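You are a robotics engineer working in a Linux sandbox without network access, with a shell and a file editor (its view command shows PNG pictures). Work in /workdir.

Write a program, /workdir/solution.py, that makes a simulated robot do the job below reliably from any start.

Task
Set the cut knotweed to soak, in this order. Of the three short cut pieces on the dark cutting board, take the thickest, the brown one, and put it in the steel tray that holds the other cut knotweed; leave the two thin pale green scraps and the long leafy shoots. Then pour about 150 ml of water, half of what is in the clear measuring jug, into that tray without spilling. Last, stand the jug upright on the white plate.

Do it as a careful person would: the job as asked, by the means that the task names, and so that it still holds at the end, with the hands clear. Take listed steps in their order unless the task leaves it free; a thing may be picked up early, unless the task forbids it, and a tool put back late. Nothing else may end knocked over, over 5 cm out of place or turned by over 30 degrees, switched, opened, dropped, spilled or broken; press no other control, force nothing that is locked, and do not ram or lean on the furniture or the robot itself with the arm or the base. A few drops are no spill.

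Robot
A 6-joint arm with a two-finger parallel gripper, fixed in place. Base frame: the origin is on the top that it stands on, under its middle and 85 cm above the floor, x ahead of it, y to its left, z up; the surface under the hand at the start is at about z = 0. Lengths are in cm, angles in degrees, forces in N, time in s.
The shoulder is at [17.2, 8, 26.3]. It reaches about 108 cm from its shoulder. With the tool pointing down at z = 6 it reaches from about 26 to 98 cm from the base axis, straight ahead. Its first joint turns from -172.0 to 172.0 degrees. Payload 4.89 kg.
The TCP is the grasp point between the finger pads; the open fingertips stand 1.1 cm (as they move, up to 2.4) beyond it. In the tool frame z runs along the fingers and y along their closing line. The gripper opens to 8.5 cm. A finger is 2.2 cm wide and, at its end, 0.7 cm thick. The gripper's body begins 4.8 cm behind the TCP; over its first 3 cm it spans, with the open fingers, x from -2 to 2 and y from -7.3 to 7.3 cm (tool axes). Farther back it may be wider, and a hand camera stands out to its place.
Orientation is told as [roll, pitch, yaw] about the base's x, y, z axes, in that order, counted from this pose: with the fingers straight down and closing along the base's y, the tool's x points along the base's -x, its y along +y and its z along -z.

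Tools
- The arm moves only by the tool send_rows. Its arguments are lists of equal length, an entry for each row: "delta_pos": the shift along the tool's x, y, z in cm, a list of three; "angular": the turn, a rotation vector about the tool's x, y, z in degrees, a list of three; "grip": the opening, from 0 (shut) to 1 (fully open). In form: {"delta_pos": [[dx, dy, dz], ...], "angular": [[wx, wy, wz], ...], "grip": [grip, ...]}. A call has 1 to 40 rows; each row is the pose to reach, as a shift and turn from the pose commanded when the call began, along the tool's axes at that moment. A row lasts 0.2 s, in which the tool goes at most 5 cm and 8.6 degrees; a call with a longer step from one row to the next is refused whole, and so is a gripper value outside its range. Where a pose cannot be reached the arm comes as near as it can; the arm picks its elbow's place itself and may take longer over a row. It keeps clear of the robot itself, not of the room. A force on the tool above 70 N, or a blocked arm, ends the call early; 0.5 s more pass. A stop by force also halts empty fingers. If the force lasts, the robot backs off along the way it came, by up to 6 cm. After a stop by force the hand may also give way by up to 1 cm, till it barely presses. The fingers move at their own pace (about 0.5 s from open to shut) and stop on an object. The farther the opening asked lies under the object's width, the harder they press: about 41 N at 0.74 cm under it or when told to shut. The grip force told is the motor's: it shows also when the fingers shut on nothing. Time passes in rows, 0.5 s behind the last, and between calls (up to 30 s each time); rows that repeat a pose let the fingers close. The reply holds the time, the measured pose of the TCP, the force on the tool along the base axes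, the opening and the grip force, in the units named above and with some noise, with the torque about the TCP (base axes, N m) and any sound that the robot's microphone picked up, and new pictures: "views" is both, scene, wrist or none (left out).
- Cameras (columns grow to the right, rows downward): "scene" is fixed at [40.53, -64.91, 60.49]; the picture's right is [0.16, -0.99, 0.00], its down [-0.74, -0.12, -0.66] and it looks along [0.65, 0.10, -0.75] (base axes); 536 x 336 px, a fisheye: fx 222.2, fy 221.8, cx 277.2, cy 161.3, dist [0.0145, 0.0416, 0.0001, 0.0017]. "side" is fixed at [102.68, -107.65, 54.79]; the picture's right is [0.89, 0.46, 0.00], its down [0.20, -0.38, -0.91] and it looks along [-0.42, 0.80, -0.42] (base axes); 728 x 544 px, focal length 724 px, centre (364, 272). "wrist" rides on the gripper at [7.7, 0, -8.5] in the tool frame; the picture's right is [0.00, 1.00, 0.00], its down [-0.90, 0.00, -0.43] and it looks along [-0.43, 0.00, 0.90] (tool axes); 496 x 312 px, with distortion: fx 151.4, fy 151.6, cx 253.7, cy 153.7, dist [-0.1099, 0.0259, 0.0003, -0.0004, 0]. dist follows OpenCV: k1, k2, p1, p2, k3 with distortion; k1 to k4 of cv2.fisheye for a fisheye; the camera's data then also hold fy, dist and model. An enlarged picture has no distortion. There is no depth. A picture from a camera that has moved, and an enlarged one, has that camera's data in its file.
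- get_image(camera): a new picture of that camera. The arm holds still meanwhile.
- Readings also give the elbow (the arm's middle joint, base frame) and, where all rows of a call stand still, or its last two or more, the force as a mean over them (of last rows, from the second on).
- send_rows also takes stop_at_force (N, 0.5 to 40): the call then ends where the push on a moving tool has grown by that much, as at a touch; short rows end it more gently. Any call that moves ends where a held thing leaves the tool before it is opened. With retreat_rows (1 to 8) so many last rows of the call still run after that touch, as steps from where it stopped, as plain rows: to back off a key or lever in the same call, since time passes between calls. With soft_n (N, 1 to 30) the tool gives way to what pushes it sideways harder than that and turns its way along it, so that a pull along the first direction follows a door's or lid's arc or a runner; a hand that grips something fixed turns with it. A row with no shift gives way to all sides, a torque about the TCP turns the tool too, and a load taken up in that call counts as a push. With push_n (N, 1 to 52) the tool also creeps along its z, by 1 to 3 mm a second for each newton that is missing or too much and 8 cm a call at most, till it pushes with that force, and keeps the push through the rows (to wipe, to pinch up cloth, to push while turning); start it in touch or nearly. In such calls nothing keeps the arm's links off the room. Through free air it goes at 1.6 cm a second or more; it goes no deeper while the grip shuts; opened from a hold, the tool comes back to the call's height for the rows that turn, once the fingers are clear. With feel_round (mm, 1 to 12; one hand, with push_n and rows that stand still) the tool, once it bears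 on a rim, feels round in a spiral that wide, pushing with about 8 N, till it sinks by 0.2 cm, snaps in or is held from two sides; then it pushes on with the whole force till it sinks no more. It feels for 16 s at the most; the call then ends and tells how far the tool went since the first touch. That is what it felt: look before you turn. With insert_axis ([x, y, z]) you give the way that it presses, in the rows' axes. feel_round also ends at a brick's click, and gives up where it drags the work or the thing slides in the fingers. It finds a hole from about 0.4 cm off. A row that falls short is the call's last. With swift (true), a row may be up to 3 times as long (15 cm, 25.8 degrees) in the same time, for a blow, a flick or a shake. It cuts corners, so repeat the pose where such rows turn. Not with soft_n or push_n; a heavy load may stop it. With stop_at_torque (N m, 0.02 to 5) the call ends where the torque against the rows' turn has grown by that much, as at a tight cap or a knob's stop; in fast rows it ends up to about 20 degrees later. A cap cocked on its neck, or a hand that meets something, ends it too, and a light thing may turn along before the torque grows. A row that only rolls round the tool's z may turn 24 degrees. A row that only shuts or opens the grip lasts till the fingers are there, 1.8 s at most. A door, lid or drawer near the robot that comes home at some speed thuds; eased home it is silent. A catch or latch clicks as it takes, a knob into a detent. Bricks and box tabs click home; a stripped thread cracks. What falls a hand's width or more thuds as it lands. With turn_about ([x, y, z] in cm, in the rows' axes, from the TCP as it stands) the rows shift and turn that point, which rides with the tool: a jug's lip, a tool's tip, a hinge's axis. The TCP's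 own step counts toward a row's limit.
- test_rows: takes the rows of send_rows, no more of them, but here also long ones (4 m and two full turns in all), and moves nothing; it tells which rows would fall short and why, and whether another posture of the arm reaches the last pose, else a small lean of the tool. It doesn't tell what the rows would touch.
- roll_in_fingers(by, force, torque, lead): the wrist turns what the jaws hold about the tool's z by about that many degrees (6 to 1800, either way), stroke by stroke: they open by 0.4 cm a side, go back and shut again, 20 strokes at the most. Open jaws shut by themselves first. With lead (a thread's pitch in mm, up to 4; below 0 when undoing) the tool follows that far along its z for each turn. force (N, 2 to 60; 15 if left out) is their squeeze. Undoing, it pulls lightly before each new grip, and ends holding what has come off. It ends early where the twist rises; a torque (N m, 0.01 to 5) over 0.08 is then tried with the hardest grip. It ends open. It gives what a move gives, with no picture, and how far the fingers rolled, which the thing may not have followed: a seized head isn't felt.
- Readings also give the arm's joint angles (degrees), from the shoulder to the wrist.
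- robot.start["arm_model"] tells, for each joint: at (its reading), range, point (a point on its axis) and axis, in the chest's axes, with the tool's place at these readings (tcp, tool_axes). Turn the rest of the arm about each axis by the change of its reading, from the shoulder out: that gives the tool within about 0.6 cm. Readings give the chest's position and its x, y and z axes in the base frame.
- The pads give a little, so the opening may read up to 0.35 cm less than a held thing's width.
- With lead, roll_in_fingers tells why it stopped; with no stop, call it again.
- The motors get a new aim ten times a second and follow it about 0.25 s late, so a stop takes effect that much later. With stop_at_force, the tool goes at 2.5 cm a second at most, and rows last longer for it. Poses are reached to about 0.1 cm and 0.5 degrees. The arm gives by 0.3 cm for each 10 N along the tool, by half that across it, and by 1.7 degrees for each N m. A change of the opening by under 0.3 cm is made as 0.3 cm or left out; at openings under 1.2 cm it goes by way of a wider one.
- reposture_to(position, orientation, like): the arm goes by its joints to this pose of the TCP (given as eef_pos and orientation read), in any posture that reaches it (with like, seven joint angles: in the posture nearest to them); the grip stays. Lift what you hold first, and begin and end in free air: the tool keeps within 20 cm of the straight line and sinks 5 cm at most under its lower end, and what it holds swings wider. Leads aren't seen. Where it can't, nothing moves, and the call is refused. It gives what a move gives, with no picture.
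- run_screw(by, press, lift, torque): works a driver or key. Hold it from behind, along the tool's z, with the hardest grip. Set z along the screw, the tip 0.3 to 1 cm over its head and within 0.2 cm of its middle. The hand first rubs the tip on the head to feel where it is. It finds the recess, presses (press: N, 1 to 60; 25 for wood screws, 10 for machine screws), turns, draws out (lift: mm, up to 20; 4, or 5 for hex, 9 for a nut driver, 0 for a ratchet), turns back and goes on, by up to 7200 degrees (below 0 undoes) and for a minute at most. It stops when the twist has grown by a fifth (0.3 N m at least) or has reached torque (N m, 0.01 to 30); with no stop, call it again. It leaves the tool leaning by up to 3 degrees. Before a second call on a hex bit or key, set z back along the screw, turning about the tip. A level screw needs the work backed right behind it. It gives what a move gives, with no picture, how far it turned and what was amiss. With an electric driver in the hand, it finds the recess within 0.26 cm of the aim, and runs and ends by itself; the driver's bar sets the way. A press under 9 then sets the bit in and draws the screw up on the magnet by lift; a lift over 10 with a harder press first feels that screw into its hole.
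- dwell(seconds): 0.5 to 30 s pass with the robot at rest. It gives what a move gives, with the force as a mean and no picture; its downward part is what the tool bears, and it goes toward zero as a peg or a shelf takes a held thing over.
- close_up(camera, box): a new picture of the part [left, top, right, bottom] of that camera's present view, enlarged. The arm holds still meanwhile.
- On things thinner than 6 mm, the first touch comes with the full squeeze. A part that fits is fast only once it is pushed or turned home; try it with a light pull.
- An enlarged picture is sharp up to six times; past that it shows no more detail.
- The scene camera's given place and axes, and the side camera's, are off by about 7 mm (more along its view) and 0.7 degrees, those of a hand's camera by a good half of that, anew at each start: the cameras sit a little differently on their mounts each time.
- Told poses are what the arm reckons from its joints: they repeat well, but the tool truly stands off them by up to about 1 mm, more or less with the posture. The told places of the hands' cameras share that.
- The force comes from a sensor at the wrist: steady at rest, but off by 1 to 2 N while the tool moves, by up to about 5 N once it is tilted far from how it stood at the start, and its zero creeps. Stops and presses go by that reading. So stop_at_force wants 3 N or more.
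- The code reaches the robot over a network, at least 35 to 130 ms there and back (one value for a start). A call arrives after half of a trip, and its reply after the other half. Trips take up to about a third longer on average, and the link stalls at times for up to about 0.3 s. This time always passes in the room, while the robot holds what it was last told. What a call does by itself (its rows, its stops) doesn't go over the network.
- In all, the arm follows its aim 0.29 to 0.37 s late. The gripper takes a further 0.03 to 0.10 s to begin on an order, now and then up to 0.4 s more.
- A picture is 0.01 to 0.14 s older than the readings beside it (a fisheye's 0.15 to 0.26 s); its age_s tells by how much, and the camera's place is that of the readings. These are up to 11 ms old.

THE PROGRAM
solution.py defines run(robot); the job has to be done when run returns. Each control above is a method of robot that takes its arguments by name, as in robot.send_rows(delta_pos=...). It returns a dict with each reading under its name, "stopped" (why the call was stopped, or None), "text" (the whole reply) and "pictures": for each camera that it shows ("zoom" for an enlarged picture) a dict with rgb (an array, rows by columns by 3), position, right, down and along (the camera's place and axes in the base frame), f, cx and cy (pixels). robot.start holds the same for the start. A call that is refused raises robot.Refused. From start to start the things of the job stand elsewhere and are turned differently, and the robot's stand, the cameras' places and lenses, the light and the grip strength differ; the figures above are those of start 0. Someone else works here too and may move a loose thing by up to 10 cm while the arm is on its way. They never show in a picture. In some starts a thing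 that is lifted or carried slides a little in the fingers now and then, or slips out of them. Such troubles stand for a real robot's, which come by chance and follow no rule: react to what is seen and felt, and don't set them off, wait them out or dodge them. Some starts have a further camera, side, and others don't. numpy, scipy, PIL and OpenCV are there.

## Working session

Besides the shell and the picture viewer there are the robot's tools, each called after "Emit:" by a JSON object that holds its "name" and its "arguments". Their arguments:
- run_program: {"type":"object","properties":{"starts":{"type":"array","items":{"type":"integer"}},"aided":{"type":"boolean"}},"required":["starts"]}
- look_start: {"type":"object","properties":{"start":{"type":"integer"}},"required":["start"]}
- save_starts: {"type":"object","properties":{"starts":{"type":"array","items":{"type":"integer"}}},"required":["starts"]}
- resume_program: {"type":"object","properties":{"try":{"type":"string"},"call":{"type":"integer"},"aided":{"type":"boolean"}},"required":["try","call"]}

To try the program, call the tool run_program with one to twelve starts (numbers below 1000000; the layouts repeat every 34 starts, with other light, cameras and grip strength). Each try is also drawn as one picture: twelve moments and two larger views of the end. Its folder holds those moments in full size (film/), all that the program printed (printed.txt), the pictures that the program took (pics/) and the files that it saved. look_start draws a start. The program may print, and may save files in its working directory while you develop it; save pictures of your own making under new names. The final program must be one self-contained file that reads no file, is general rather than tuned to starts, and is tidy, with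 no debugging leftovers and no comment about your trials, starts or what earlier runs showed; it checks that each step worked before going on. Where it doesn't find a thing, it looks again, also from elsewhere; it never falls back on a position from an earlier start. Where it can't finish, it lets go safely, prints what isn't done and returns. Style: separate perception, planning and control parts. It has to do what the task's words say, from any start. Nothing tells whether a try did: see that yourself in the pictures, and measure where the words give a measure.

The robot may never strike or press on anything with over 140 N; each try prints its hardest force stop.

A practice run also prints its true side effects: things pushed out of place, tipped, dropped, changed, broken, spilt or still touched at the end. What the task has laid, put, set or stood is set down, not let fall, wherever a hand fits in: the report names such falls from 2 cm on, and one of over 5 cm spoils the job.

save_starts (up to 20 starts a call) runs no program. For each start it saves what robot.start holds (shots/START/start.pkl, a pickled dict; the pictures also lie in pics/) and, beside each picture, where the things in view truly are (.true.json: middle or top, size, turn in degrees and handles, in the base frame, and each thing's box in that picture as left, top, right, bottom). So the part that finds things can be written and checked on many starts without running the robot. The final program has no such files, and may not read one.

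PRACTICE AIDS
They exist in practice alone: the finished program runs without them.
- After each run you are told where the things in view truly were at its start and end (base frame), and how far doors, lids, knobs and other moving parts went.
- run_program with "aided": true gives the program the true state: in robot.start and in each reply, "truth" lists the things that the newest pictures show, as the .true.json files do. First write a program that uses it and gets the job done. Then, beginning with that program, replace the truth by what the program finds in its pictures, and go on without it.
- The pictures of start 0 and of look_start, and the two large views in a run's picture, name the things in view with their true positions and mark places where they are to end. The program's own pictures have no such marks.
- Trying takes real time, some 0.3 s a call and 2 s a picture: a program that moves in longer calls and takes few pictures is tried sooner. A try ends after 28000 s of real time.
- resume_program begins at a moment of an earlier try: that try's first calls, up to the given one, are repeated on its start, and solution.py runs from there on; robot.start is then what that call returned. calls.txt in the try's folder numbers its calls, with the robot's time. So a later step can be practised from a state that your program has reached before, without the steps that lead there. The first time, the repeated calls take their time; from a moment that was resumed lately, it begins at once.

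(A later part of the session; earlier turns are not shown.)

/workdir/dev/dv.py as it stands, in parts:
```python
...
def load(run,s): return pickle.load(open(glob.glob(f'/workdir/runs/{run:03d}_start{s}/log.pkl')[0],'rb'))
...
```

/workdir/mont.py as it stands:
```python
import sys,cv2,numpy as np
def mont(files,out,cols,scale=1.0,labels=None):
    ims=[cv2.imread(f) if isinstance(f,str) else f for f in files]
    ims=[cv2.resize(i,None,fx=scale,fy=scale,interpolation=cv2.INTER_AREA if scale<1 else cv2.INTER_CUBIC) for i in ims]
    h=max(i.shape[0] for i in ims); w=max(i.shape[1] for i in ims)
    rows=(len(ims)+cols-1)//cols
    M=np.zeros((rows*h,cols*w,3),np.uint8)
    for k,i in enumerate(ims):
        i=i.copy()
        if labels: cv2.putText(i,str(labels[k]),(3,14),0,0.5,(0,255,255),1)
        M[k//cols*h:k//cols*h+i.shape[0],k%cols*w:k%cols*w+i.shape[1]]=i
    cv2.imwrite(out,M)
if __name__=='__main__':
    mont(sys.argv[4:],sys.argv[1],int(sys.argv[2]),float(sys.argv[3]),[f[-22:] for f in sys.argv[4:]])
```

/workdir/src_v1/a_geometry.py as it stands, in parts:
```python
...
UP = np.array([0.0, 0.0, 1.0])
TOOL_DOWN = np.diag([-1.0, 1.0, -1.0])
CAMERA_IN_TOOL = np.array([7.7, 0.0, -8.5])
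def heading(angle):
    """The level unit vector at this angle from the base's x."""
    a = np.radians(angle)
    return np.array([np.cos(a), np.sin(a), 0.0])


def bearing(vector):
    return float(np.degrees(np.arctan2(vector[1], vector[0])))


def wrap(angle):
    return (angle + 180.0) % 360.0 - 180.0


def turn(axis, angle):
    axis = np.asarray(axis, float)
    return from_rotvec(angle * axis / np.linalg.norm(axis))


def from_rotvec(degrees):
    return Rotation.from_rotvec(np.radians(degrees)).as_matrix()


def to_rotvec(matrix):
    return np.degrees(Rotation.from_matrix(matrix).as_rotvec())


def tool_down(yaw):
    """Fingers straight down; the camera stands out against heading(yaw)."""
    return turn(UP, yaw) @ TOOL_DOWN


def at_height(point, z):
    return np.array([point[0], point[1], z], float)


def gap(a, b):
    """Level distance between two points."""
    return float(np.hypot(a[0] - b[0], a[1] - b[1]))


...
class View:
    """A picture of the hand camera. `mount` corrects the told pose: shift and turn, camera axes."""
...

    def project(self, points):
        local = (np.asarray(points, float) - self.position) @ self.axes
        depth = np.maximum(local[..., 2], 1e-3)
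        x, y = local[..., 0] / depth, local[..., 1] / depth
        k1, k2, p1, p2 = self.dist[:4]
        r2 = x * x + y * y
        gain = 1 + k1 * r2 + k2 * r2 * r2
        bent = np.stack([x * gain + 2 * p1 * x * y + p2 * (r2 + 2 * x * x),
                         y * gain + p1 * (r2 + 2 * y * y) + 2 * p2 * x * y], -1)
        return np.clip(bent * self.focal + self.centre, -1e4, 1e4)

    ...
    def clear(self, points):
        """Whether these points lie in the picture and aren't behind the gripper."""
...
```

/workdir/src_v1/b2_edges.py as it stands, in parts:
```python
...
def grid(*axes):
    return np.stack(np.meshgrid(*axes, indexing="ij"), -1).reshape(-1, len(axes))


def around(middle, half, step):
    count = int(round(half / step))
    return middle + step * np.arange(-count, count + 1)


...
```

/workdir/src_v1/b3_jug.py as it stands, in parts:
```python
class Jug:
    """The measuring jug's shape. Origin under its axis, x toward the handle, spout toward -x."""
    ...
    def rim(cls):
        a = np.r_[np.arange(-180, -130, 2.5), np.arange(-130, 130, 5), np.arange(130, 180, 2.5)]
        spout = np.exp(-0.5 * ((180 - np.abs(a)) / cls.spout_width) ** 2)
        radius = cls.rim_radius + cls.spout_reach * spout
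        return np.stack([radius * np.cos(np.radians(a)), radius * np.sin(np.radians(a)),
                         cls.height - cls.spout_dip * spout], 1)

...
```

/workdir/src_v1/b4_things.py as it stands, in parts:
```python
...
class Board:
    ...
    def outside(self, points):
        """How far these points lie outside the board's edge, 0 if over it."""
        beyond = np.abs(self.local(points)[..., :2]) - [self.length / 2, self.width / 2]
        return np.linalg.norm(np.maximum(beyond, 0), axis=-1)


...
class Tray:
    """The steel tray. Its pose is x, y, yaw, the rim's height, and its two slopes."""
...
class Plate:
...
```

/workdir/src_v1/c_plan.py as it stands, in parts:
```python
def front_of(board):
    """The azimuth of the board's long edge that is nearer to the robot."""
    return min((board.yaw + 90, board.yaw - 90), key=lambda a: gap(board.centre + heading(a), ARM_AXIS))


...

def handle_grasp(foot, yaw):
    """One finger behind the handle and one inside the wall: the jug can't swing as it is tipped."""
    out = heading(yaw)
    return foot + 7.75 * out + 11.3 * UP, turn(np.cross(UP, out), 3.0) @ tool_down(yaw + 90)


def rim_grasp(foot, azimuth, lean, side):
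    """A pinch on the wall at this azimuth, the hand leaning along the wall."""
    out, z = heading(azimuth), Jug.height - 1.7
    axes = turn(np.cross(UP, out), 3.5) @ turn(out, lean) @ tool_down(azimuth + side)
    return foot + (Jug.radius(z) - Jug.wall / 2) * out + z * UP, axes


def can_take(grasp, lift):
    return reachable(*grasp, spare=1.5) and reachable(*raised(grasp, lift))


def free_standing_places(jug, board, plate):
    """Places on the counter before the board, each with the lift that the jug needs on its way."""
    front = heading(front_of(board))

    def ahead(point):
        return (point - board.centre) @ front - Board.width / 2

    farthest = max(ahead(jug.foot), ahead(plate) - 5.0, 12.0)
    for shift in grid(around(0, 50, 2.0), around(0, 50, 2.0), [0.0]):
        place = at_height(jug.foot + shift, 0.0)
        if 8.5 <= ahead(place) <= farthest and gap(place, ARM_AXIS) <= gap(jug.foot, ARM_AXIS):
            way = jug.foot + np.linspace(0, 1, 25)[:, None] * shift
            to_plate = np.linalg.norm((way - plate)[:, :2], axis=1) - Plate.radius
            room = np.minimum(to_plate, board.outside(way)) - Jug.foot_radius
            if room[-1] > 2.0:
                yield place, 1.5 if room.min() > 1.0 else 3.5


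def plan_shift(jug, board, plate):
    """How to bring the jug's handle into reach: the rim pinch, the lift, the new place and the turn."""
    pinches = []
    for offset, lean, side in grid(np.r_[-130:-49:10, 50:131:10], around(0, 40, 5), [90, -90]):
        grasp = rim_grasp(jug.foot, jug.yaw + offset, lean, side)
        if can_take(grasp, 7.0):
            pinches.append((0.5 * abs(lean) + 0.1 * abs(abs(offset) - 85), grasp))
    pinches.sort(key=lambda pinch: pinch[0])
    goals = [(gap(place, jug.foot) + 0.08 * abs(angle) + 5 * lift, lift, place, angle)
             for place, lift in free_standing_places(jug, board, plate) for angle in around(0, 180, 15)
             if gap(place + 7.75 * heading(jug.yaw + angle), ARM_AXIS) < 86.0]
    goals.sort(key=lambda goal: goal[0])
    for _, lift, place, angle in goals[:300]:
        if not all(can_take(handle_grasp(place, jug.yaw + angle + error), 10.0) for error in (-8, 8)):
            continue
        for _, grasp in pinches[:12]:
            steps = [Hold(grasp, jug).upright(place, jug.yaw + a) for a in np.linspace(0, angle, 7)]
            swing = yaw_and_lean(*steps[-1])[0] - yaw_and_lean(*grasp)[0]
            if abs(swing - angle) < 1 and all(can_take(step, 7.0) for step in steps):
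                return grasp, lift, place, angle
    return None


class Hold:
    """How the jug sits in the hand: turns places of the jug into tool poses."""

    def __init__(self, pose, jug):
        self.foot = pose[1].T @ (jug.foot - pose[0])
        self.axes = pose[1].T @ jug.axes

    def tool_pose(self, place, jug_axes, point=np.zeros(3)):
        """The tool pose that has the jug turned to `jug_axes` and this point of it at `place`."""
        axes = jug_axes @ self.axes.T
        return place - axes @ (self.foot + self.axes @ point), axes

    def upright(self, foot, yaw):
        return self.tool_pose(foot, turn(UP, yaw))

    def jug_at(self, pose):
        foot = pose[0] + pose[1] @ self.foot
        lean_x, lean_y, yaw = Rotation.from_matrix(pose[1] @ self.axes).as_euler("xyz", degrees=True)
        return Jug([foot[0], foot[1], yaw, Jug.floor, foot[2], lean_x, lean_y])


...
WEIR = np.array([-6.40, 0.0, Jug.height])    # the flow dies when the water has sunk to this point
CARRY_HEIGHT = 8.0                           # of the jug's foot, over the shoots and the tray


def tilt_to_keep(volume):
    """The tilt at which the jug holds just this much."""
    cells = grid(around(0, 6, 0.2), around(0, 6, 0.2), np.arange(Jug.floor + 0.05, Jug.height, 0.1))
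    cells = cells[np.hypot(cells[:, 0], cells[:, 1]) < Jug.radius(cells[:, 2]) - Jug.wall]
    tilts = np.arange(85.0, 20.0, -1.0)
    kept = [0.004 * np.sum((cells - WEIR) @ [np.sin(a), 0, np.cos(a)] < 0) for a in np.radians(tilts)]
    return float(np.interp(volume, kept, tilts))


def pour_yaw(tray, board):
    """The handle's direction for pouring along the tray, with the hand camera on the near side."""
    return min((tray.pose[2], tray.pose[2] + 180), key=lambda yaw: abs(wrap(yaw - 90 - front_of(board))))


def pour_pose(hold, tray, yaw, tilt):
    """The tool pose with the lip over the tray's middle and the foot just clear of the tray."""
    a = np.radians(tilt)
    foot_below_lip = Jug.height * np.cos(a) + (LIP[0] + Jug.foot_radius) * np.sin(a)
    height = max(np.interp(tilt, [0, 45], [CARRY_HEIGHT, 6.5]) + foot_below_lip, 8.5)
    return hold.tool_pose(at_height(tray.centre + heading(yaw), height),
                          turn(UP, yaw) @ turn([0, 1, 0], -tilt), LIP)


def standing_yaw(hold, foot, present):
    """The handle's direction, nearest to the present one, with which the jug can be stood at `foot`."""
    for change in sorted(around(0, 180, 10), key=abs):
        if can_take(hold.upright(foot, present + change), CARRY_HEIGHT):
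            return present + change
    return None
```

```bash
cd /workdir && cat > src/c_kin.py <<'E'
# ======================================================================================
# Planning
# ======================================================================================

ARM_AXIS = np.array([6.0, 0.0, 26.3])   # on the first joint's axis, at the shoulder's height
UPPER_ARM, FOREARM, WRIST_OFFSET, WRIST_LINK, TOOL_LENGTH = 42.5, 39.2, 13.4, 10.0, 24.2
JOINT_LIMITS = np.array([[-165, 165], [-90, 107], [8, 158], [-60, 265], [-157, 157], [-168, 168]])
WRIST_TURNOVER = np.array([-45.0, 25.0, 90.0, 70.0, 15.0, 0.0])   # high up in free air
TRAVEL_HEIGHT = 22.0


def is_level(axes):
    """A level tool is used with the wrist turned over, which keeps the forearm off the counter."""
    return axes[2, 2] > -0.3


def solve_arm(position, axes):
    """Joint angles for this tool pose, elbow up, and the reach that is left (below 0: too far)."""
    along, sign = axes[:, 2], -1 if is_level(axes) else 1
    wrist = position - TOOL_LENGTH * along - ARM_AXIS
    radius = max(np.hypot(wrist[0], wrist[1]), WRIST_OFFSET)
    q1 = bearing(wrist) - np.degrees(np.arcsin(WRIST_OFFSET / radius))
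    ahead, side = heading(q1), heading(q1 + 90)
    link = sign * np.cross(along, side)
    link /= max(np.linalg.norm(link), 1e-9)
    joint = wrist - WRIST_LINK * link
    out, up = joint @ ahead, joint[2]
    span = np.hypot(out, up)
    bend = np.arccos(np.clip((span ** 2 - UPPER_ARM ** 2 - FOREARM ** 2)
                             / (2 * UPPER_ARM * FOREARM), -1, 1))
    lift = np.arctan2(out, up) - np.arctan2(FOREARM * np.sin(bend),
                                            UPPER_ARM + FOREARM * np.cos(bend))
    pitch = np.arctan2(-link[2], link @ ahead)
    swing = sign * np.arccos(np.clip(along @ side, -1, 1))
    roll = np.arctan2(np.cross(-link, axes[:, 0]) @ along, -link @ axes[:, 0])
    angles = np.r_[q1, np.degrees([lift, bend, lift + bend - pitch, swing, roll])]
    return angles, UPPER_ARM + FOREARM - span


def tool_pose_of(angles):
    q1, lift, bend, q4, swing, roll = angles
    ahead, side = heading(q1), heading(q1 + 90)
    link = turn(side, lift + bend - q4) @ ahead
    along = turn(link, -swing) @ side
    across = turn(along, roll) @ -link
    wrist = (ARM_AXIS + UPPER_ARM * turn(side, lift) @ UP + FOREARM * turn(side, lift + bend) @ UP
             + WRIST_LINK * link + WRIST_OFFSET * side)
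    return wrist + TOOL_LENGTH * along, np.stack([across, np.cross(along, across), along], 1)


def reachable(position, axes, spare=1.0):
    angles, left = solve_arm(position, axes)
    wrist = position - TOOL_LENGTH * axes[:, 2]
    return bool(left > spare and min(gap(wrist, ARM_AXIS), gap(position, ARM_AXIS)) > 24
                and abs(angles[4]) > 23
                and np.all((angles > JOINT_LIMITS[:, 0]) & (angles < JOINT_LIMITS[:, 1])))


def yaw_and_lean(position, axes):
    """Split a pose into a yaw, on the branch that the last joint can reach, and a lean."""
    axis = np.cross(-UP, axes[:, 2])
    size = np.linalg.norm(axis)
    lean = axis / max(size, 1e-9) * np.degrees(np.arctan2(size, -axes[2, 2]))
    yaw = bearing(-(from_rotvec(-lean) @ axes)[:, 0])
    angles, _ = solve_arm(position, axes)
    branch = angles[0] - angles[5] + (180 if is_level(axes) else 0)
    yaw = branch + wrap(yaw - branch)
    return yaw, turn(UP, -yaw) @ lean


def path_between(start, end, step, turn_step, ease=False, pivot=np.zeros(3)):
    """Poses, one a row; `pivot` (tool axes) goes straight, and the lean rides with the yaw."""
    (yaw0, lean0), (yaw1, lean1) = yaw_and_lean(*start), yaw_and_lean(*end)
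    first, last = start[0] + start[1] @ pivot, end[0] + end[1] @ pivot
    rows = max(np.linalg.norm(last - first) / step,
               np.hypot(yaw1 - yaw0, np.linalg.norm(lean1 - lean0)) * 1.15 / turn_step)
    count = max(1, int(np.ceil(rows * (np.pi / 2 if ease else 1))))
    shares = np.arange(1, count + 1) / count
    path = []
    for s in (1 - np.cos(np.pi * shares)) / 2 if ease else shares:
        lean = from_rotvec(lean0 + s * (lean1 - lean0))
        axes = turn(UP, yaw0 + s * (yaw1 - yaw0)) @ lean @ TOOL_DOWN
        path.append((first + s * (last - first) - axes @ pivot, axes))
    return path


def path_by_joints(first, last):
    """Poses, one a row, along which all joints turn evenly from the first angles to the last."""
    poses = [tool_pose_of(angles) for angles in np.linspace(first, last, 21)]
    rows = max(max(np.linalg.norm(b[0] - a[0]) / 4.2, np.linalg.norm(to_rotvec(a[1].T @ b[1])) / 7.5)
               for a, b in zip(poses, poses[1:]))
    path = [tool_pose_of(angles) for angles in np.linspace(first, last, int(20 * rows) + 2)[1:]]
    return path + path[-1:]


def raised(pose, height):
    return pose[0] + height * UP, pose[1]


def backed(pose, distance):
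    return pose[0] - distance * pose[1][:, 2], pose[1]


def above(pose, height=TRAVEL_HEIGHT):
    """The pose, raised as near to this height as the arm's reach allows."""
    lifts = np.arange(height - pose[0][2], 2.5, -1.0)
    return raised(pose, next((lift for lift in lifts if reachable(*raised(pose, lift), 0.5)), 0.0))


def route(start, goal):
    """Poses to go through from one pose to another, as high as the way needs."""
    height = min(TRAVEL_HEIGHT, max(start[0][2], goal[0][2]))
    if gap(start[0], goal[0]) > 12:
        height = TRAVEL_HEIGHT
    first, last = above(start, height), above(goal, height)
    path = path_between(first, last, 4.0, 8.0)
    if is_level(goal[1]) or all(reachable(*pose, 0.0) for pose in path[:-1]):
        return [first, last, goal]
    middle = path[len(path) // 2]
    out = np.clip(gap(middle[0], ARM_AXIS), 48.0, 78.0) * heading(bearing(middle[0] - ARM_AXIS))
    detour = at_height(ARM_AXIS + out, TRAVEL_HEIGHT + 2), tool_down(yaw_and_lean(*middle)[0])
    return [first, detour, last, goal]


def view_pose(target, azimuth, slant, distance):
    """A pose in easy reach with the camera about at this azimuth and `slant` off the vertical."""
    changes = grid([0, 8, 16, 24], around(0, 60, 20), [0, 10, 20]).tolist()
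    for more_slant, swing, more_lean in sorted(changes, key=lambda c: c[0] + 0.8 * abs(c[1]) + c[2]):
        side, angle = heading(azimuth + swing), min(slant + more_slant, 50)
        tilt = np.cross(UP, side)
        axes = turn(tilt, angle - 10 + more_lean) @ tool_down(azimuth + swing + 180)
        position = target + distance * turn(tilt, angle) @ UP - axes @ CAMERA_IN_TOOL
        if reachable(position, axes) and solve_arm(position, axes)[0][2] < 135:
            return position, axes
    return None


E
python3 - <<'E'
p='/workdir/src/c_plan.py'; s=open(p).read()
a=s.index('def handle_grasp'); b=s.index('def rim_grasp')
s=s[:a]+'''CARRY_HEIGHT = 8.0   # of the jug's foot, over the shoots and the tray
STANDOFF = 6.0       # a level hand this far back from its grasp is clear of the handle


def handle_grasp(foot, yaw, side):
    """A level hand with one finger through the handle, which is to its left if `side` is 1."""
    along = heading(yaw - 90 * side)
    axes = turn(along, -1.5 * side) @ np.stack([UP, np.cross(along, UP), along], 1)
    return foot + 9.6 * heading(yaw) + 10.2 * UP, axes


def handle_view(grasp):
    return raised(backed(grasp, 12.0), 4.0)


def ahead_of(board, points):
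    """How far these points lie before the board's front edge."""
    return (points - board.centre) @ heading(front_of(board)) - Board.width / 2


def level_hand_fits(pose, board):
    """Whether a level hand can come to this pose and leave it, low over known free ground only."""
    body = grid([0.0], [-5.0, 5.0], np.linspace(2.0, -TOOL_LENGTH - STANDOFF - 6.0, 9))
    points = pose[0] + body @ pose[1].T
    ahead = ahead_of(board, points)
    by_the_board = (board.outside(points) < 14.0) & (ahead > -Board.width / 2 - 4.0)
    poses = (pose, backed(pose, STANDOFF), raised(pose, CARRY_HEIGHT), raised(backed(pose, STANDOFF), 12))
    return bool(np.all((ahead > 0) | by_the_board)) and all(reachable(*each) for each in poses)


def standing_yaws(plate, side, board):
    """The handle's directions with which the jug can be stood on the plate."""
    return [yaw for yaw in around(0, 175, 5)
            if level_hand_fits(handle_grasp(at_height(plate, Plate.floor), yaw, side), board)]


def usable_sides(plate, board):
    """The ways of holding the jug, handle to the left or right, that can end on the plate."""
    return [side for side in (1, -1) if len(standing_yaws(plate, side, board)) > 5 - 5 * side]


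def side_to_take(foot, yaw, sides, board, errors=(0,)):
    """Which way round the hand can take a jug that stands so, or None."""
    for side in sides:
        grasps = [handle_grasp(foot, yaw + error, side) for error in errors]
        if all(level_hand_fits(grasp, board) and reachable(*handle_view(grasp)) for grasp in grasps):
            return side
    return None


'''+s[b:]
a=s.index('def free_standing_places'); b=s.index('class Hold')
s=s[:a]+'''def free_standing_places(jug, board, plate):
    """Places on the counter before the board, each with the lift that the jug needs on its way."""
    farthest = max(ahead_of(board, jug.foot), ahead_of(board, plate) - 5.0, 12.0)
    places = at_height(jug.foot, 0.0) + grid(around(0, 50, 2.0), around(0, 50, 2.0), [0.0])
    ahead = ahead_of(board, places)
    for place in places[(ahead >= 8.5) & (ahead <= farthest + 1e-6)]:
        way = np.linspace(jug.foot, place, 25)
        to_plate = np.linalg.norm((way - plate)[:, :2], axis=1) - Plate.radius
        room = np.minimum(to_plate, board.outside(way)) - Jug.foot_radius
        if room[-1] > 2.0 and gap(place, ARM_AXIS) <= gap(jug.foot, ARM_AXIS):
            yield place, 1.5 if room.min() > 1.0 else 3.5


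def plan_shift(jug, sides, board, plate):
    """How to bring the jug's handle into reach: the rim pinch, the lift, the new place, the turn."""
    pinches = []
    for offset, lean, quarter in grid(np.r_[-130:-49:10, 50:131:10], around(0, 40, 5), [90, -90]):
        grasp = rim_grasp(jug.foot, jug.yaw + offset, lean, quarter)
        if can_take(grasp, 7.0):
            pinches.append((0.5 * abs(lean) + 0.1 * abs(abs(offset) - 85), grasp))
    pinches.sort(key=lambda pinch: pinch[0])
    goals = [(gap(place, jug.foot) + 0.1 * abs(angle) + 5 * lift, lift, place, angle)
             for place, lift in free_standing_places(jug, board, plate) for angle in around(0, 180, 15)
             if abs(abs(wrap(jug.yaw + angle - bearing(place - ARM_AXIS))) - 90) < 60]
    goals.sort(key=lambda goal: goal[0])
    for _, lift, place, angle in goals[:1500]:
        if side_to_take(place, jug.yaw + angle, sides, board, (-9, 9)) is None:
            continue
        for _, grasp in pinches[:12]:
            steps = [Hold(grasp, jug).upright(place, jug.yaw + a) for a in np.linspace(0, angle, 7)]
            swing = yaw_and_lean(*steps[-1])[0] - yaw_and_lean(*grasp)[0]
            if abs(swing - angle) < 1 and all(can_take(step, 7.0) for step in steps):
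                return grasp, lift, place, angle
    return None


'''+s[b:]
s=s.replace('''CARRY_HEIGHT = 8.0                           # of the jug's foot, over the shoots and the tray\n''','')
a=s.index('def pour_yaw'); b=s.index('def pour_pose')
s=s[:a]+s[b:]
a=s.index('def standing_yaw(hold')
s=s[:a]+'''def pour_yaw(hold, side, tray, board):
    """The handle's direction for pouring, as nearly along the tray as the wrist easily allows."""
    for swing in range(0, 90, 5):
        yaw = front_of(board) + 180 - swing + 90 * side
        poses = [pour_pose(hold, tray, yaw, tilt) for tilt in (0, 40, 80)]
        if all(reachable(*pose) and abs(solve_arm(*pose)[0][4]) > 40 for pose in poses):
            return yaw
    return None


def can_carry(hold, *stops):
    """Whether the upright jug can be carried straight through these stops, each a foot and a yaw."""
    poses = [hold.upright(*stop) for stop in stops]
    return all(reachable(*pose, 0.5) for start, end in zip(poses, poses[1:])
               for pose in path_between(start, end, 5.0, 10.0, pivot=hold.foot))


def outlooks(hold, side, target, goal):
    """Stops on the way to the stop `goal` from which the hand camera sees the target past the jug."""
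    foot, yaw = goal
    along, left = heading(yaw - 90 * side), heading(yaw)
    stops = [(at_height(target - back * along + aside * left, foot[2]), yaw + swing * side)
             for back, aside, swing in ((26, 0, 0), (20, 6, 0), (14, 12, 0), (14, 12, 15), (8, 14, 15))]
    return [stop for stop in stops if can_carry(hold, stop, stop, goal)]


'''
open(p,'w').write(s)
E
cat > dev/plan_all.py <<'E'
exec(open('/workdir/dev/dv.py').read())
def note(*a): pass
P=pickle.load(open('dev/layouts.pkl','rb'))
for s,T in enumerate(P):
    t=T['measuring jug']; ax=np.array(t['centre'])-1.35*heading(t['yaw']); jug=Jug([ax[0],ax[1],t['yaw'],4.3,0,0,0])
    plate=at_height(T['side plate']['centre'],0); tc=np.array(T['steel tray']['centre'])
    board=Board([tc[0]-14.6,tc[1]+-11.2,-50.6]); tray=Tray([tc[0],tc[1],-52.5,4,-8,0])
    t0=time.time()
    sides=usable_sides(plate,board); side=side_to_take(jug.foot,jug.yaw,sides,board); msg='direct'
    if side is None:
        pl=plan_shift(jug,sides,board,plate)
        if pl is None: print(s,'NONE'); continue
        g,lift,place,angle=pl; msg='shift %.1f d%.0f a%.0f lean%.0f'%(lift,gap(place,jug.foot),angle,np.linalg.norm(yaw_and_lean(*g)[1]))
        jug=Jug([place[0],place[1],jug.yaw+angle,4.3,0,0,0]); side=side_to_take(jug.foot,jug.yaw,sides,board)
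    g=handle_grasp(jug.foot,jug.yaw,side); h=Hold(g,jug); py=pour_yaw(h,side,tray,board)
    ps=(h.jug_at(pour_pose(h,tray,py,0)).foot,py); o=outlooks(h,side,tray.centre,ps)
    ys=standing_yaws(plate,side,board); y=ys[len(ys)//2]; pg=(at_height(plate,8),y); o2=outlooks(h,side,plate,pg)
    hv=above(handle_view(g)); z=min(p[0][2] for p in path_by_joints(WRIST_TURNOVER*[1,1,1,1,-1,1],solve_arm(*hv)[0]))
    print(s,sides,side,msg,'| d',round(wrap(jug.yaw-90*side)),'pour d',round(wrap(py-90*side)),len(o),can_carry(h,(at_height(jug.foot,8),jug.yaw),o[0]),'plate d',[round(wrap(k-90*side)) for k in (ys[0],ys[-1])],len(o2),o2 and can_carry(h,ps,o2[0]),can_carry(h,ps,pg),'z%.0f'%z,'%.1fs'%(time.time()-t0))
E
python3 dev/plan_all.py
```

```text
0 [1] 1 shift 1.5 d11 a-165 lean3 | d -25 pour d 24 2 True plate d [-95, -45] 5 True True z22 0.4s
1 [1] 1 shift 1.5 d0 a75 lean4 | d -61 pour d 24 2 True plate d [-90, -55] 4 True True z22 0.2s
2 [1, -1] -1 direct | d -40 pour d 9 4 True plate d [-85, -95] 5 True True z22 0.1s
3 [1] 1 shift 1.5 d7 a-165 lean4 | d -16 pour d 24 2 True plate d [-90, -75] 2 True True z22 0.5s
4 [1, -1] 1 shift 1.5 d0 a30 lean4 | d -85 pour d 24 2 True plate d [-100, -20] 4 True True z22 0.2s
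5 [1, -1] 1 shift 1.5 d0 a-45 lean4 | d -16 pour d 24 2 True plate d [-95, -25] 4 True True z22 0.2s
6 [1] 1 direct | d -48 pour d 24 2 True plate d [-95, -60] 4 True True z22 0.1s
7 [1] 1 shift 1.5 d8 a-75 lean6 | d -20 pour d 24 2 True plate d [-85, -70] 2 True True z22 0.3s
8 [1, -1] -1 shift 1.5 d0 a60 lean4 | d -82 pour d 9 3 True plate d [-85, -95] 2 True True z22 0.2s
9 [1, -1] 1 shift 1.5 d4 a45 lean25 | d -64 pour d 24 2 True plate d [-95, -25] 4 True True z22 0.3s
10 [1, -1] -1 shift 1.5 d0 a-30 lean25 | d -45 pour d 9 3 True plate d [-85, -95] 1 True True z22 0.2s
11 [1, -1] -1 shift 1.5 d2 a-75 lean3 | d -28 pour d 9 3 True plate d [-85, -95] 2 True True z22 0.2s
12 [1, -1] 1 shift 1.5 d2 a-30 lean4 | d -21 pour d 24 2 True plate d [-95, -25] 4 True True z22 0.2s
13 [1, -1] 1 shift 1.5 d0 a45 lean4 | d -56 pour d 24 2 True plate d [-100, -15] 5 True True z22 0.2s
14 [1] 1 shift 1.5 d10 a-105 lean25 | d -21 pour d 24 2 True plate d [-95, -55] 4 True True z22 0.5s
15 [1] 1 shift 1.5 d0 a15 lean4 | d -85 pour d 24 2 True plate d [-95, -80] 2 True True z22 0.2s
16 NONE
17 [1] 1 shift 1.5 d0 a-165 lean3 | d -28 pour d 24 2 True plate d [-90, -70] 2 True True z22 0.3s
18 [1, -1] 1 shift 1.5 d0 a15 lean4 | d -45 pour d 24 2 True plate d [-100, -15] 5 True True z22 0.2s
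19 [1] 1 shift 1.5 d0 a15 lean4 | d -68 pour d 24 2 True plate d [-80, -65] 2 True True z22 0.2s
20 [1, -1] 1 shift 1.5 d0 a75 lean20 | d -60 pour d 24 2 True plate d [-100, -25] 4 True True z22 0.2s
21 [1] 1 shift 1.5 d16 a-150 lean4 | d -24 pour d 24 2 True plate d [-90, -90] 1 True True z22 0.3sTraceback (most recent call last):
  File "/workdir/dev/plan_all.py", line 19, in <module>
    print(s,sides,side,msg,'| d',round(wrap(jug.yaw-90*side)),'pour d',round(wrap(py-90*side)),len(o),can_carry(h,(at_height(jug.foot,8),jug.yaw),o[0]),'plate d',[round(wrap(k-90*side)) for k in (ys[0],ys[-1])],len(o2),o2 and can_carry(h,ps,o2[0]),can_carry(h,ps,pg),'z%.0f'%z,'%.1fs'%(time.time()-t0))
                                                                                                                                                  ~^^^
IndexError: list index out of range
```

```bash
cd /workdir && python3 - <<'E'
p='/workdir/src/c_plan.py'; s=open(p).read()
s=s.replace('''    by_the_board = (board.outside(points) < 14.0) & (ahead > -Board.width / 2 - 4.0)
''','''    nearer = np.linalg.norm((points - ARM_AXIS)[:, :2], axis=1) < gap(board.centre, ARM_AXIS)
    by_the_board = (nearer | (board.outside(points) < 14.0)) & (ahead > -Board.width / 2 - 4.0)
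''')
s=s.replace("> 5 - 5 * side]","> 1 - side]")
open(p,'w').write(s)
p='/workdir/src/c_kin.py'; s=open(p).read()
s=s.replace('[-157, 157]','[-162, 157]')
open(p,'w').write(s)
p='/workdir/dev/plan_all.py'; s=open(p).read()
s=s.replace("ys=standing_yaws(plate,side,board);","ys=sorted(standing_yaws(plate,side,board),key=lambda k:wrap(k-90*side+45));").replace("o2 and can","len(o2) and can").replace(",o[0]),",",o[0]) if o else None,")
open(p,'w').write(s)
E
python3 dev/plan_all.py
```

```text
0 [1, -1] -1 direct | d -40 pour d 9 3 True plate d [-105, -40] 0 0 True z22 0.1s
1 [1, -1] -1 shift 1.5 d0 a-75 lean4 | d -31 pour d 9 3 True plate d [-105, -95] 0 0 True z22 0.2s
2 [1, -1] -1 direct | d -40 pour d 9 4 True plate d [-110, -15] 5 True True z22 0.1s
3 [1] 1 shift 1.5 d7 a-165 lean4 | d -16 pour d 24 2 True plate d [-95, -70] 2 True True z22 0.5s
4 [1, -1] 1 shift 1.5 d0 a30 lean4 | d -85 pour d 24 2 True plate d [-105, -20] 4 True True z22 0.2s
5 [1, -1] 1 shift 1.5 d0 a-45 lean4 | d -16 pour d 24 2 True plate d [-95, -25] 4 True True z22 0.2s
6 [1, -1] 1 direct | d -48 pour d 24 2 True plate d [-100, -60] 4 True True z22 0.1s
7 [1] 1 shift 1.5 d8 a-75 lean6 | d -20 pour d 24 2 True plate d [-90, -70] 2 True True z22 0.3s
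8 [1, -1] -1 shift 1.5 d0 a60 lean4 | d -82 pour d 9 3 True plate d [-110, -35] 0 0 True z22 0.2s
9 [1, -1] 1 shift 1.5 d4 a45 lean25 | d -64 pour d 24 2 True plate d [-100, -25] 4 True True z22 0.3s
10 [1, -1] -1 shift 1.5 d0 a-30 lean25 | d -45 pour d 9 3 True plate d [-105, -35] 0 0 True z22 0.2s
11 [1, -1] -1 shift 1.5 d2 a-75 lean3 | d -28 pour d 9 3 True plate d [-110, -35] 0 0 True z22 0.2s
12 [1, -1] 1 shift 1.5 d2 a-30 lean4 | d -21 pour d 24 2 True plate d [-100, -25] 4 True True z22 0.2s
13 [1, -1] 1 shift 1.5 d0 a45 lean4 | d -56 pour d 24 2 True plate d [-105, -15] 5 True True z22 0.2s
14 [1, -1] -1 direct | d -96 pour d 9 4 True plate d [-105, -45] 0 0 True z22 0.1s
15 [1] 1 shift 1.5 d0 a15 lean4 | d -85 pour d 24 2 True plate d [-100, -70] 2 True True z22 0.2s
16 [1] 1 shift 1.5 d4 a105 lean4 | d -18 pour d 24 2 True plate d [-85, -70] 2 True True z22 0.2s
17 [1] 1 shift 1.5 d0 a-165 lean3 | d -28 pour d 24 2 True plate d [-95, -70] 2 True True z22 0.3s
18 [1, -1] 1 shift 1.5 d0 a15 lean4 | d -45 pour d 24 2 True plate d [-100, -15] 5 True True z22 0.2s
19 [1] 1 shift 1.5 d0 a15 lean4 | d -68 pour d 24 2 True plate d [-85, -65] 2 True True z22 0.2s
20 [1, -1] 1 shift 1.5 d0 a75 lean20 | d -60 pour d 24 2 True plate d [-105, -25] 5 True True z22 0.2s
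21 [1] 1 shift 1.5 d16 a-150 lean4 | d -24 pour d 24 2 True plate d [-90, -70] 2 True True z22 0.3s
22 [1] 1 shift 1.5 d17 a165 lean15 | d -44 pour d 29 0 None plate d [-100, -65] 3 True True z22 0.7s
23 [1, -1] 1 direct | d -49 pour d 24 2 True plate d [-105, -15] 5 True True z22 0.1s
24 [1] 1 shift 1.5 d0 a-45 lean4 | d -19 pour d 24 2 True plate d [-95, -65] 3 True True z22 0.2s
25 [1, -1] -1 direct | d -22 pour d 9 4 True plate d [-110, -35] 0 0 True z22 0.1s
26 [1, -1] -1 direct | d -40 pour d 9 3 True plate d [-105, -25] 1 True True z22 0.1s
27 [1] 1 shift 1.5 d10 a105 lean4 | d -71 pour d 24 2 True plate d [-95, -65] 3 True True z22 0.4s
28 [1] 1 shift 1.5 d0 a60 lean4 | d -75 pour d 24 2 True plate d [-95, -60] 4 True True z22 0.2s
29 [1, -1] -1 direct | d -55 pour d 9 4 True plate d [-100, -30] 0 0 True z22 0.1s
30 [1, -1] -1 shift 1.5 d0 a-60 lean4 | d -42 pour d 9 3 True plate d [-100, -40] 0 0 True z22 0.2s
31 [1] 1 shift 1.5 d0 a-60 lean4 | d -19 pour d 24 2 True plate d [-95, -60] 3 True True z22 0.2s
32 [1, -1] 1 direct | d -55 pour d 24 2 True plate d [-100, -20] 5 True True z22 0.1s
33 [1, -1] -1 direct | d -71 pour d 9 4 True plate d [-110, -40] 0 0 True z22 0.1s
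```

```bash
cd /workdir && python3 - <<'E'
p='/workdir/src/c_plan.py'; s=open(p).read()
a=s.index('def handle_grasp'); b=s.index('def handle_view')
s=s[:a]+'''def handle_grasp(foot, yaw):
    """A level hand with one finger through the handle and the jug's body to its right."""
    along = heading(yaw - 90)
    axes = turn(along, -1.5) @ np.stack([UP, np.cross(along, UP), along], 1)
    return foot + 9.6 * heading(yaw) + 10.2 * UP, axes


'''+s[b:]
a=s.index('def standing_yaws'); b=s.index('def rim_grasp')
s=s[:a]+'''def handle_in_reach(foot, yaw, board, errors=(0,)):
    grasps = [handle_grasp(foot, yaw + error) for error in errors]
    return all(level_hand_fits(grasp, board) and reachable(*handle_view(grasp)) for grasp in grasps)


def standing_yaw(foot, board):
    """A direction of the handle, well among those with which the jug can be stood here, or None."""
    outward = bearing(foot - ARM_AXIS)
    yaws = [yaw for yaw in around(outward + 90, 80, 4) if level_hand_fits(handle_grasp(foot, yaw), board)]
    return yaws[len(yaws) // 2] if yaws else None


'''+s[b:]
s=s.replace('def plan_shift(jug, sides, board, plate)','def plan_shift(jug, board, plate)')
s=s.replace("if abs(abs(wrap(jug.yaw + angle - bearing(place - ARM_AXIS))) - 90) < 60]","if abs(wrap(jug.yaw + angle - bearing(place - ARM_AXIS) - 80)) < 45]")
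s=s.replace("if side_to_take(place, jug.yaw + angle, sides, board, (-9, 9)) is None:","if not handle_in_reach(place, jug.yaw + angle, board, (-10, 10)):")
s=s.replace("def pour_yaw(hold, side, tray, board)","def pour_yaw(hold, tray, board)").replace("front_of(board) + 180 - swing + 90 * side","front_of(board) - 90 - swing")
a=s.index('def outlooks')
s=s[:a]+'''def outlook(hold, camera, outline, start, goal, board):
    """The stop on the jug's way from which the hand camera sees most of an outline, or None."""
    middle, farthest = outline.mean(0), max(ahead_of(board, start[0]), ahead_of(board, goal[0]), 12.0)
    options = []
    for swing, back, aside in grid(around(0, 30, 10), np.arange(6, 43, 6.0), around(0, 24, 6.0)):
        yaw = goal[1] + swing
        foot = at_height(middle - back * heading(yaw - 90) + aside * heading(yaw), goal[0][2])
        pose = hold.upright(foot, yaw)
        ahead = ahead_of(board, np.array([foot, backed(pose, TOOL_LENGTH)[0]]))
        if ahead[0] > farthest + 2.0 or ahead.min() < -Board.width:
            continue
        points = (outline - pose[0]) @ pose[1]
        through_jug = camera.project(points)[:, 0] > camera.centre[0]
        seen = np.mean(camera.clear(points) * np.where(through_jug, 0.7, 1.0))
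        detour = gap(start[0], foot) + gap(foot, goal[0]) + 0.2 * abs(swing)
        options.append((seen - 0.005 * detour, (foot, yaw)))
    options.sort(key=lambda option: -option[0])
    return next((stop for _, stop in options if can_carry(hold, start, stop, goal)), None)


'''
open(p,'w').write(s)

p='/workdir/src/a_geometry.py'; s=open(p).read()
s=s.replace('''    def project(self, points):''','''    def in_frame(self, pose):
        """Makes the view take points in the frame of this pose, and returns it."""
        self.position, self.axes = (self.position - pose[0]) @ pose[1], pose[1].T @ self.axes
        return self

    def project(self, points):''',1)
open(p,'w').write(s)
E
cat > dev/plan_all.py <<'E'
exec(open('/workdir/dev/dv.py').read())
def note(*a): pass
P=pickle.load(open('dev/layouts.pkl','rb'))
S=pickle.load(open('shots/0/start.pkl','rb')); cam=View(S['pictures']['wrist'],None,1.0).in_frame((np.array(S['eef_pos']),TOOL_DOWN))
for s,T in enumerate(P):
    t=T['measuring jug']; ax=np.array(t['centre'])-1.35*heading(t['yaw']); jug=Jug([ax[0],ax[1],t['yaw'],4.3,0,0,0])
    plate=at_height(T['side plate']['centre'],0); tc=np.array(T['steel tray']['centre'])
    board=Board([tc[0]-14.6,tc[1]+-11.2,-50.6]); tray=Tray([tc[0],tc[1],-52.5,4,-8,0])
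    t0=time.time(); msg='direct'
    if not handle_in_reach(jug.foot,jug.yaw,board):
        pl=plan_shift(jug,board,plate)
        if pl is None: print(s,'NONE'); continue
        g,lift,place,angle=pl; msg='shift %.1f d%.0f a%.0f lean%.0f'%(lift,gap(place,jug.foot),angle,np.linalg.norm(yaw_and_lean(*g)[1]))
        jug=Jug([place[0],place[1],jug.yaw+angle,4.3,0,0,0])
    g=handle_grasp(jug.foot,jug.yaw); h=Hold(g,jug); py=pour_yaw(h,tray,board)
    ps=(h.jug_at(pour_pose(h,tray,py,0)).foot,py); rim=tray.centre+Tray.rim@tray.axes.T; o=outlook(h,cam,rim,(at_height(jug.foot,8),jug.yaw),ps,board)
    y=standing_yaw(at_height(plate,.65),board); pg=(at_height(plate,8),y); o2=outlook(h,cam,Plate.outline+plate,ps,pg,board)
    def f(o,pts):
        if o is None: return None
        p=h.upright(*o); q=(pts-p[0])@p[1]; return '(%.0f %.0f d%.0f seen %.2f free %.2f)'%(*o[0][:2],wrap(o[1]-90),cam.clear(q).mean(),(cam.clear(q)&(cam.project(q)[:,0]<254)).mean())
    print(s,msg,'| d',round(wrap(jug.yaw-90)),'pour d',round(wrap(py-90)),f(o,rim),'plate d',round(wrap(y-90)),f(o2,Plate.outline+plate),'%.1fs'%(time.time()-t0))
E
python3 dev/plan_all.py
```

```text
0 shift 1.5 d11 a-165 lean3 | d -25 pour d 24 (52 19 d14 seen 0.96 free 0.00) plate d -73 (60 -17 d-73 seen 1.00 free 0.00) 0.4s
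1 shift 1.5 d0 a75 lean4 | d -61 pour d 24 (56 16 d14 seen 0.96 free 0.00) plate d -77 (53 -11 d-67 seen 1.00 free 0.00) 0.3s
2 shift 3.5 d35 a-165 lean30 | d -25 pour d 24 (50 -28 d-6 seen 0.71 free 0.71) plate d -52 (68 -31 d-52 seen 1.00 free 0.00) 0.2s
3 shift 1.5 d8 a-165 lean3 | d -16 pour d 24 (56 16 d14 seen 0.96 free 0.00) plate d -83 (40 -3 d-53 seen 1.00 free 0.00) 0.5s
4 shift 1.5 d0 a30 lean4 | d -85 pour d 24 (50 -28 d-6 seen 0.71 free 0.71) plate d -62 (59 -22 d-62 seen 1.00 free 0.00) 0.3s
5 shift 1.5 d0 a-45 lean4 | d -16 pour d 24 (56 16 d14 seen 0.96 free 0.00) plate d -59 (56 -14 d-59 seen 1.00 free 0.00) 0.4s
6 direct | d -48 pour d 24 (52 19 d14 seen 0.96 free 0.00) plate d -79 (53 -13 d-69 seen 1.00 free 0.00) 0.2s
7 shift 1.5 d8 a-75 lean6 | d -20 pour d 24 (52 19 d14 seen 0.96 free 0.00) plate d -82 (40 -2 d-52 seen 1.00 free 0.00) 0.4s
8 shift 1.5 d4 a-60 lean4 | d -22 pour d 24 (52 19 d14 seen 0.96 free 0.00) plate d -62 (57 -19 d-62 seen 1.00 free 0.00) 0.4s
9 shift 1.5 d4 a60 lean25 | d -49 pour d 24 (50 -28 d-6 seen 0.71 free 0.71) plate d -60 (58 -17 d-60 seen 1.00 free 0.00) 0.4s
10 shift 1.5 d17 a120 lean20 | d -75 pour d 24 (50 14 d14 seen 1.00 free 0.00) plate d -59 (57 -15 d-59 seen 1.00 free 0.00) 0.7s
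11 shift 1.5 d2 a105 lean4 | d -28 pour d 24 (56 16 d14 seen 0.96 free 0.00) plate d -64 (56 -19 d-64 seen 1.00 free 0.00) 0.4s
12 shift 1.5 d2 a-30 lean4 | d -21 pour d 24 (56 16 d14 seen 0.96 free 0.00) plate d -60 (57 -16 d-60 seen 1.00 free 0.00) 0.4s
13 shift 1.5 d0 a45 lean4 | d -56 pour d 24 (52 19 d14 seen 0.96 free 0.00) plate d -62 (61 -22 d-62 seen 1.00 free 0.00) 0.4s
14 shift 1.5 d10 a-105 lean25 | d -21 pour d 24 (50 -28 d-6 seen 0.71 free 0.71) plate d -74 (57 -16 d-74 seen 1.00 free 0.00) 0.5s
15 shift 1.5 d0 a30 lean4 | d -70 pour d 24 (50 -28 d-6 seen 0.71 free 0.71) plate d -82 (45 -8 d-62 seen 1.00 free 0.00) 0.3s
16 shift 1.5 d4 a105 lean4 | d -18 pour d 24 (56 16 d14 seen 0.96 free 0.00) plate d -77 (47 -5 d-57 seen 0.66 free 0.00) 0.4s
17 shift 1.5 d0 a-165 lean3 | d -28 pour d 24 (56 16 d14 seen 0.96 free 0.00) plate d -83 (41 -4 d-53 seen 1.00 free 0.00) 0.4s
18 shift 1.5 d0 a30 lean4 | d -30 pour d 24 (52 19 d14 seen 0.96 free 0.00) plate d -57 (62 -23 d-57 seen 1.00 free 0.00) 0.4s
19 shift 1.5 d0 a30 lean4 | d -53 pour d 24 (52 19 d14 seen 0.96 free 0.00) plate d -76 (47 -4 d-56 seen 0.65 free 0.00) 0.4s
20 shift 1.5 d0 a75 lean20 | d -60 pour d 24 (50 -28 d-6 seen 0.71 free 0.71) plate d -64 (57 -21 d-64 seen 1.00 free 0.00) 0.3s
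21 shift 1.5 d16 a-150 lean4 | d -24 pour d 24 (50 -28 d-6 seen 0.71 free 0.71) plate d -81 (41 -3 d-51 seen 1.00 free 0.00) 0.3s
22 shift 1.5 d17 a165 lean15 | d -44 pour d 29 (42 28 d-1 seen 1.00 free 0.00) plate d -80 (51 -12 d-70 seen 1.00 free 0.00) 0.7s
23 direct | d -49 pour d 24 (50 -28 d-6 seen 0.71 free 0.71) plate d -57 (64 -27 d-57 seen 1.00 free 0.00) 0.1s
24 shift 1.5 d0 a-60 lean4 | d -34 pour d 24 (56 16 d14 seen 0.96 free 0.00) plate d -78 (46 -7 d-58 seen 1.00 free 0.00) 0.4s
25 shift 1.5 d11 a120 lean6 | d -82 pour d 24 (50 -28 d-6 seen 0.71 free 0.71) plate d -63 (56 -20 d-63 seen 1.00 free 0.00) 0.6s
26 shift 1.5 d10 a-165 lean3 | d -25 pour d 24 (56 16 d14 seen 0.96 free 0.00) plate d -53 (59 -16 d-53 seen 1.00 free 0.00) 0.4s
27 shift 1.5 d10 a105 lean4 | d -71 pour d 24 (50 14 d14 seen 1.00 free 0.00) plate d -78 (51 -10 d-68 seen 1.00 free 0.00) 0.5s
28 shift 1.5 d0 a60 lean4 | d -75 pour d 24 (50 -28 d-6 seen 0.71 free 0.71) plate d -76 (52 -9 d-66 seen 1.00 free 0.00) 0.3s
29 shift 1.5 d13 a-150 lean4 | d -25 pour d 24 (50 -28 d-6 seen 0.71 free 0.71) plate d -52 (61 -15 d-62 seen 1.00 free 0.00) 0.4s
30 shift 1.5 d0 a105 lean4 | d -57 pour d 24 (50 14 d14 seen 1.00 free 0.00) plate d -69 (54 -9 d-59 seen 1.00 free 0.00) 0.3s
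31 shift 1.5 d0 a-60 lean4 | d -19 pour d 24 (56 16 d14 seen 0.96 free 0.00) plate d -79 (48 -6 d-59 seen 1.00 free 0.00) 0.4s
32 direct | d -55 pour d 24 (56 16 d14 seen 0.96 free 0.00) plate d -60 (59 -19 d-60 seen 1.00 free 0.00) 0.2s
33 shift 1.5 d7 a-135 lean4 | d -26 pour d 24 (50 -28 d-6 seen 0.71 free 0.71) plate d -68 (56 -18 d-68 seen 1.00 free 0.00) 0.5s
```

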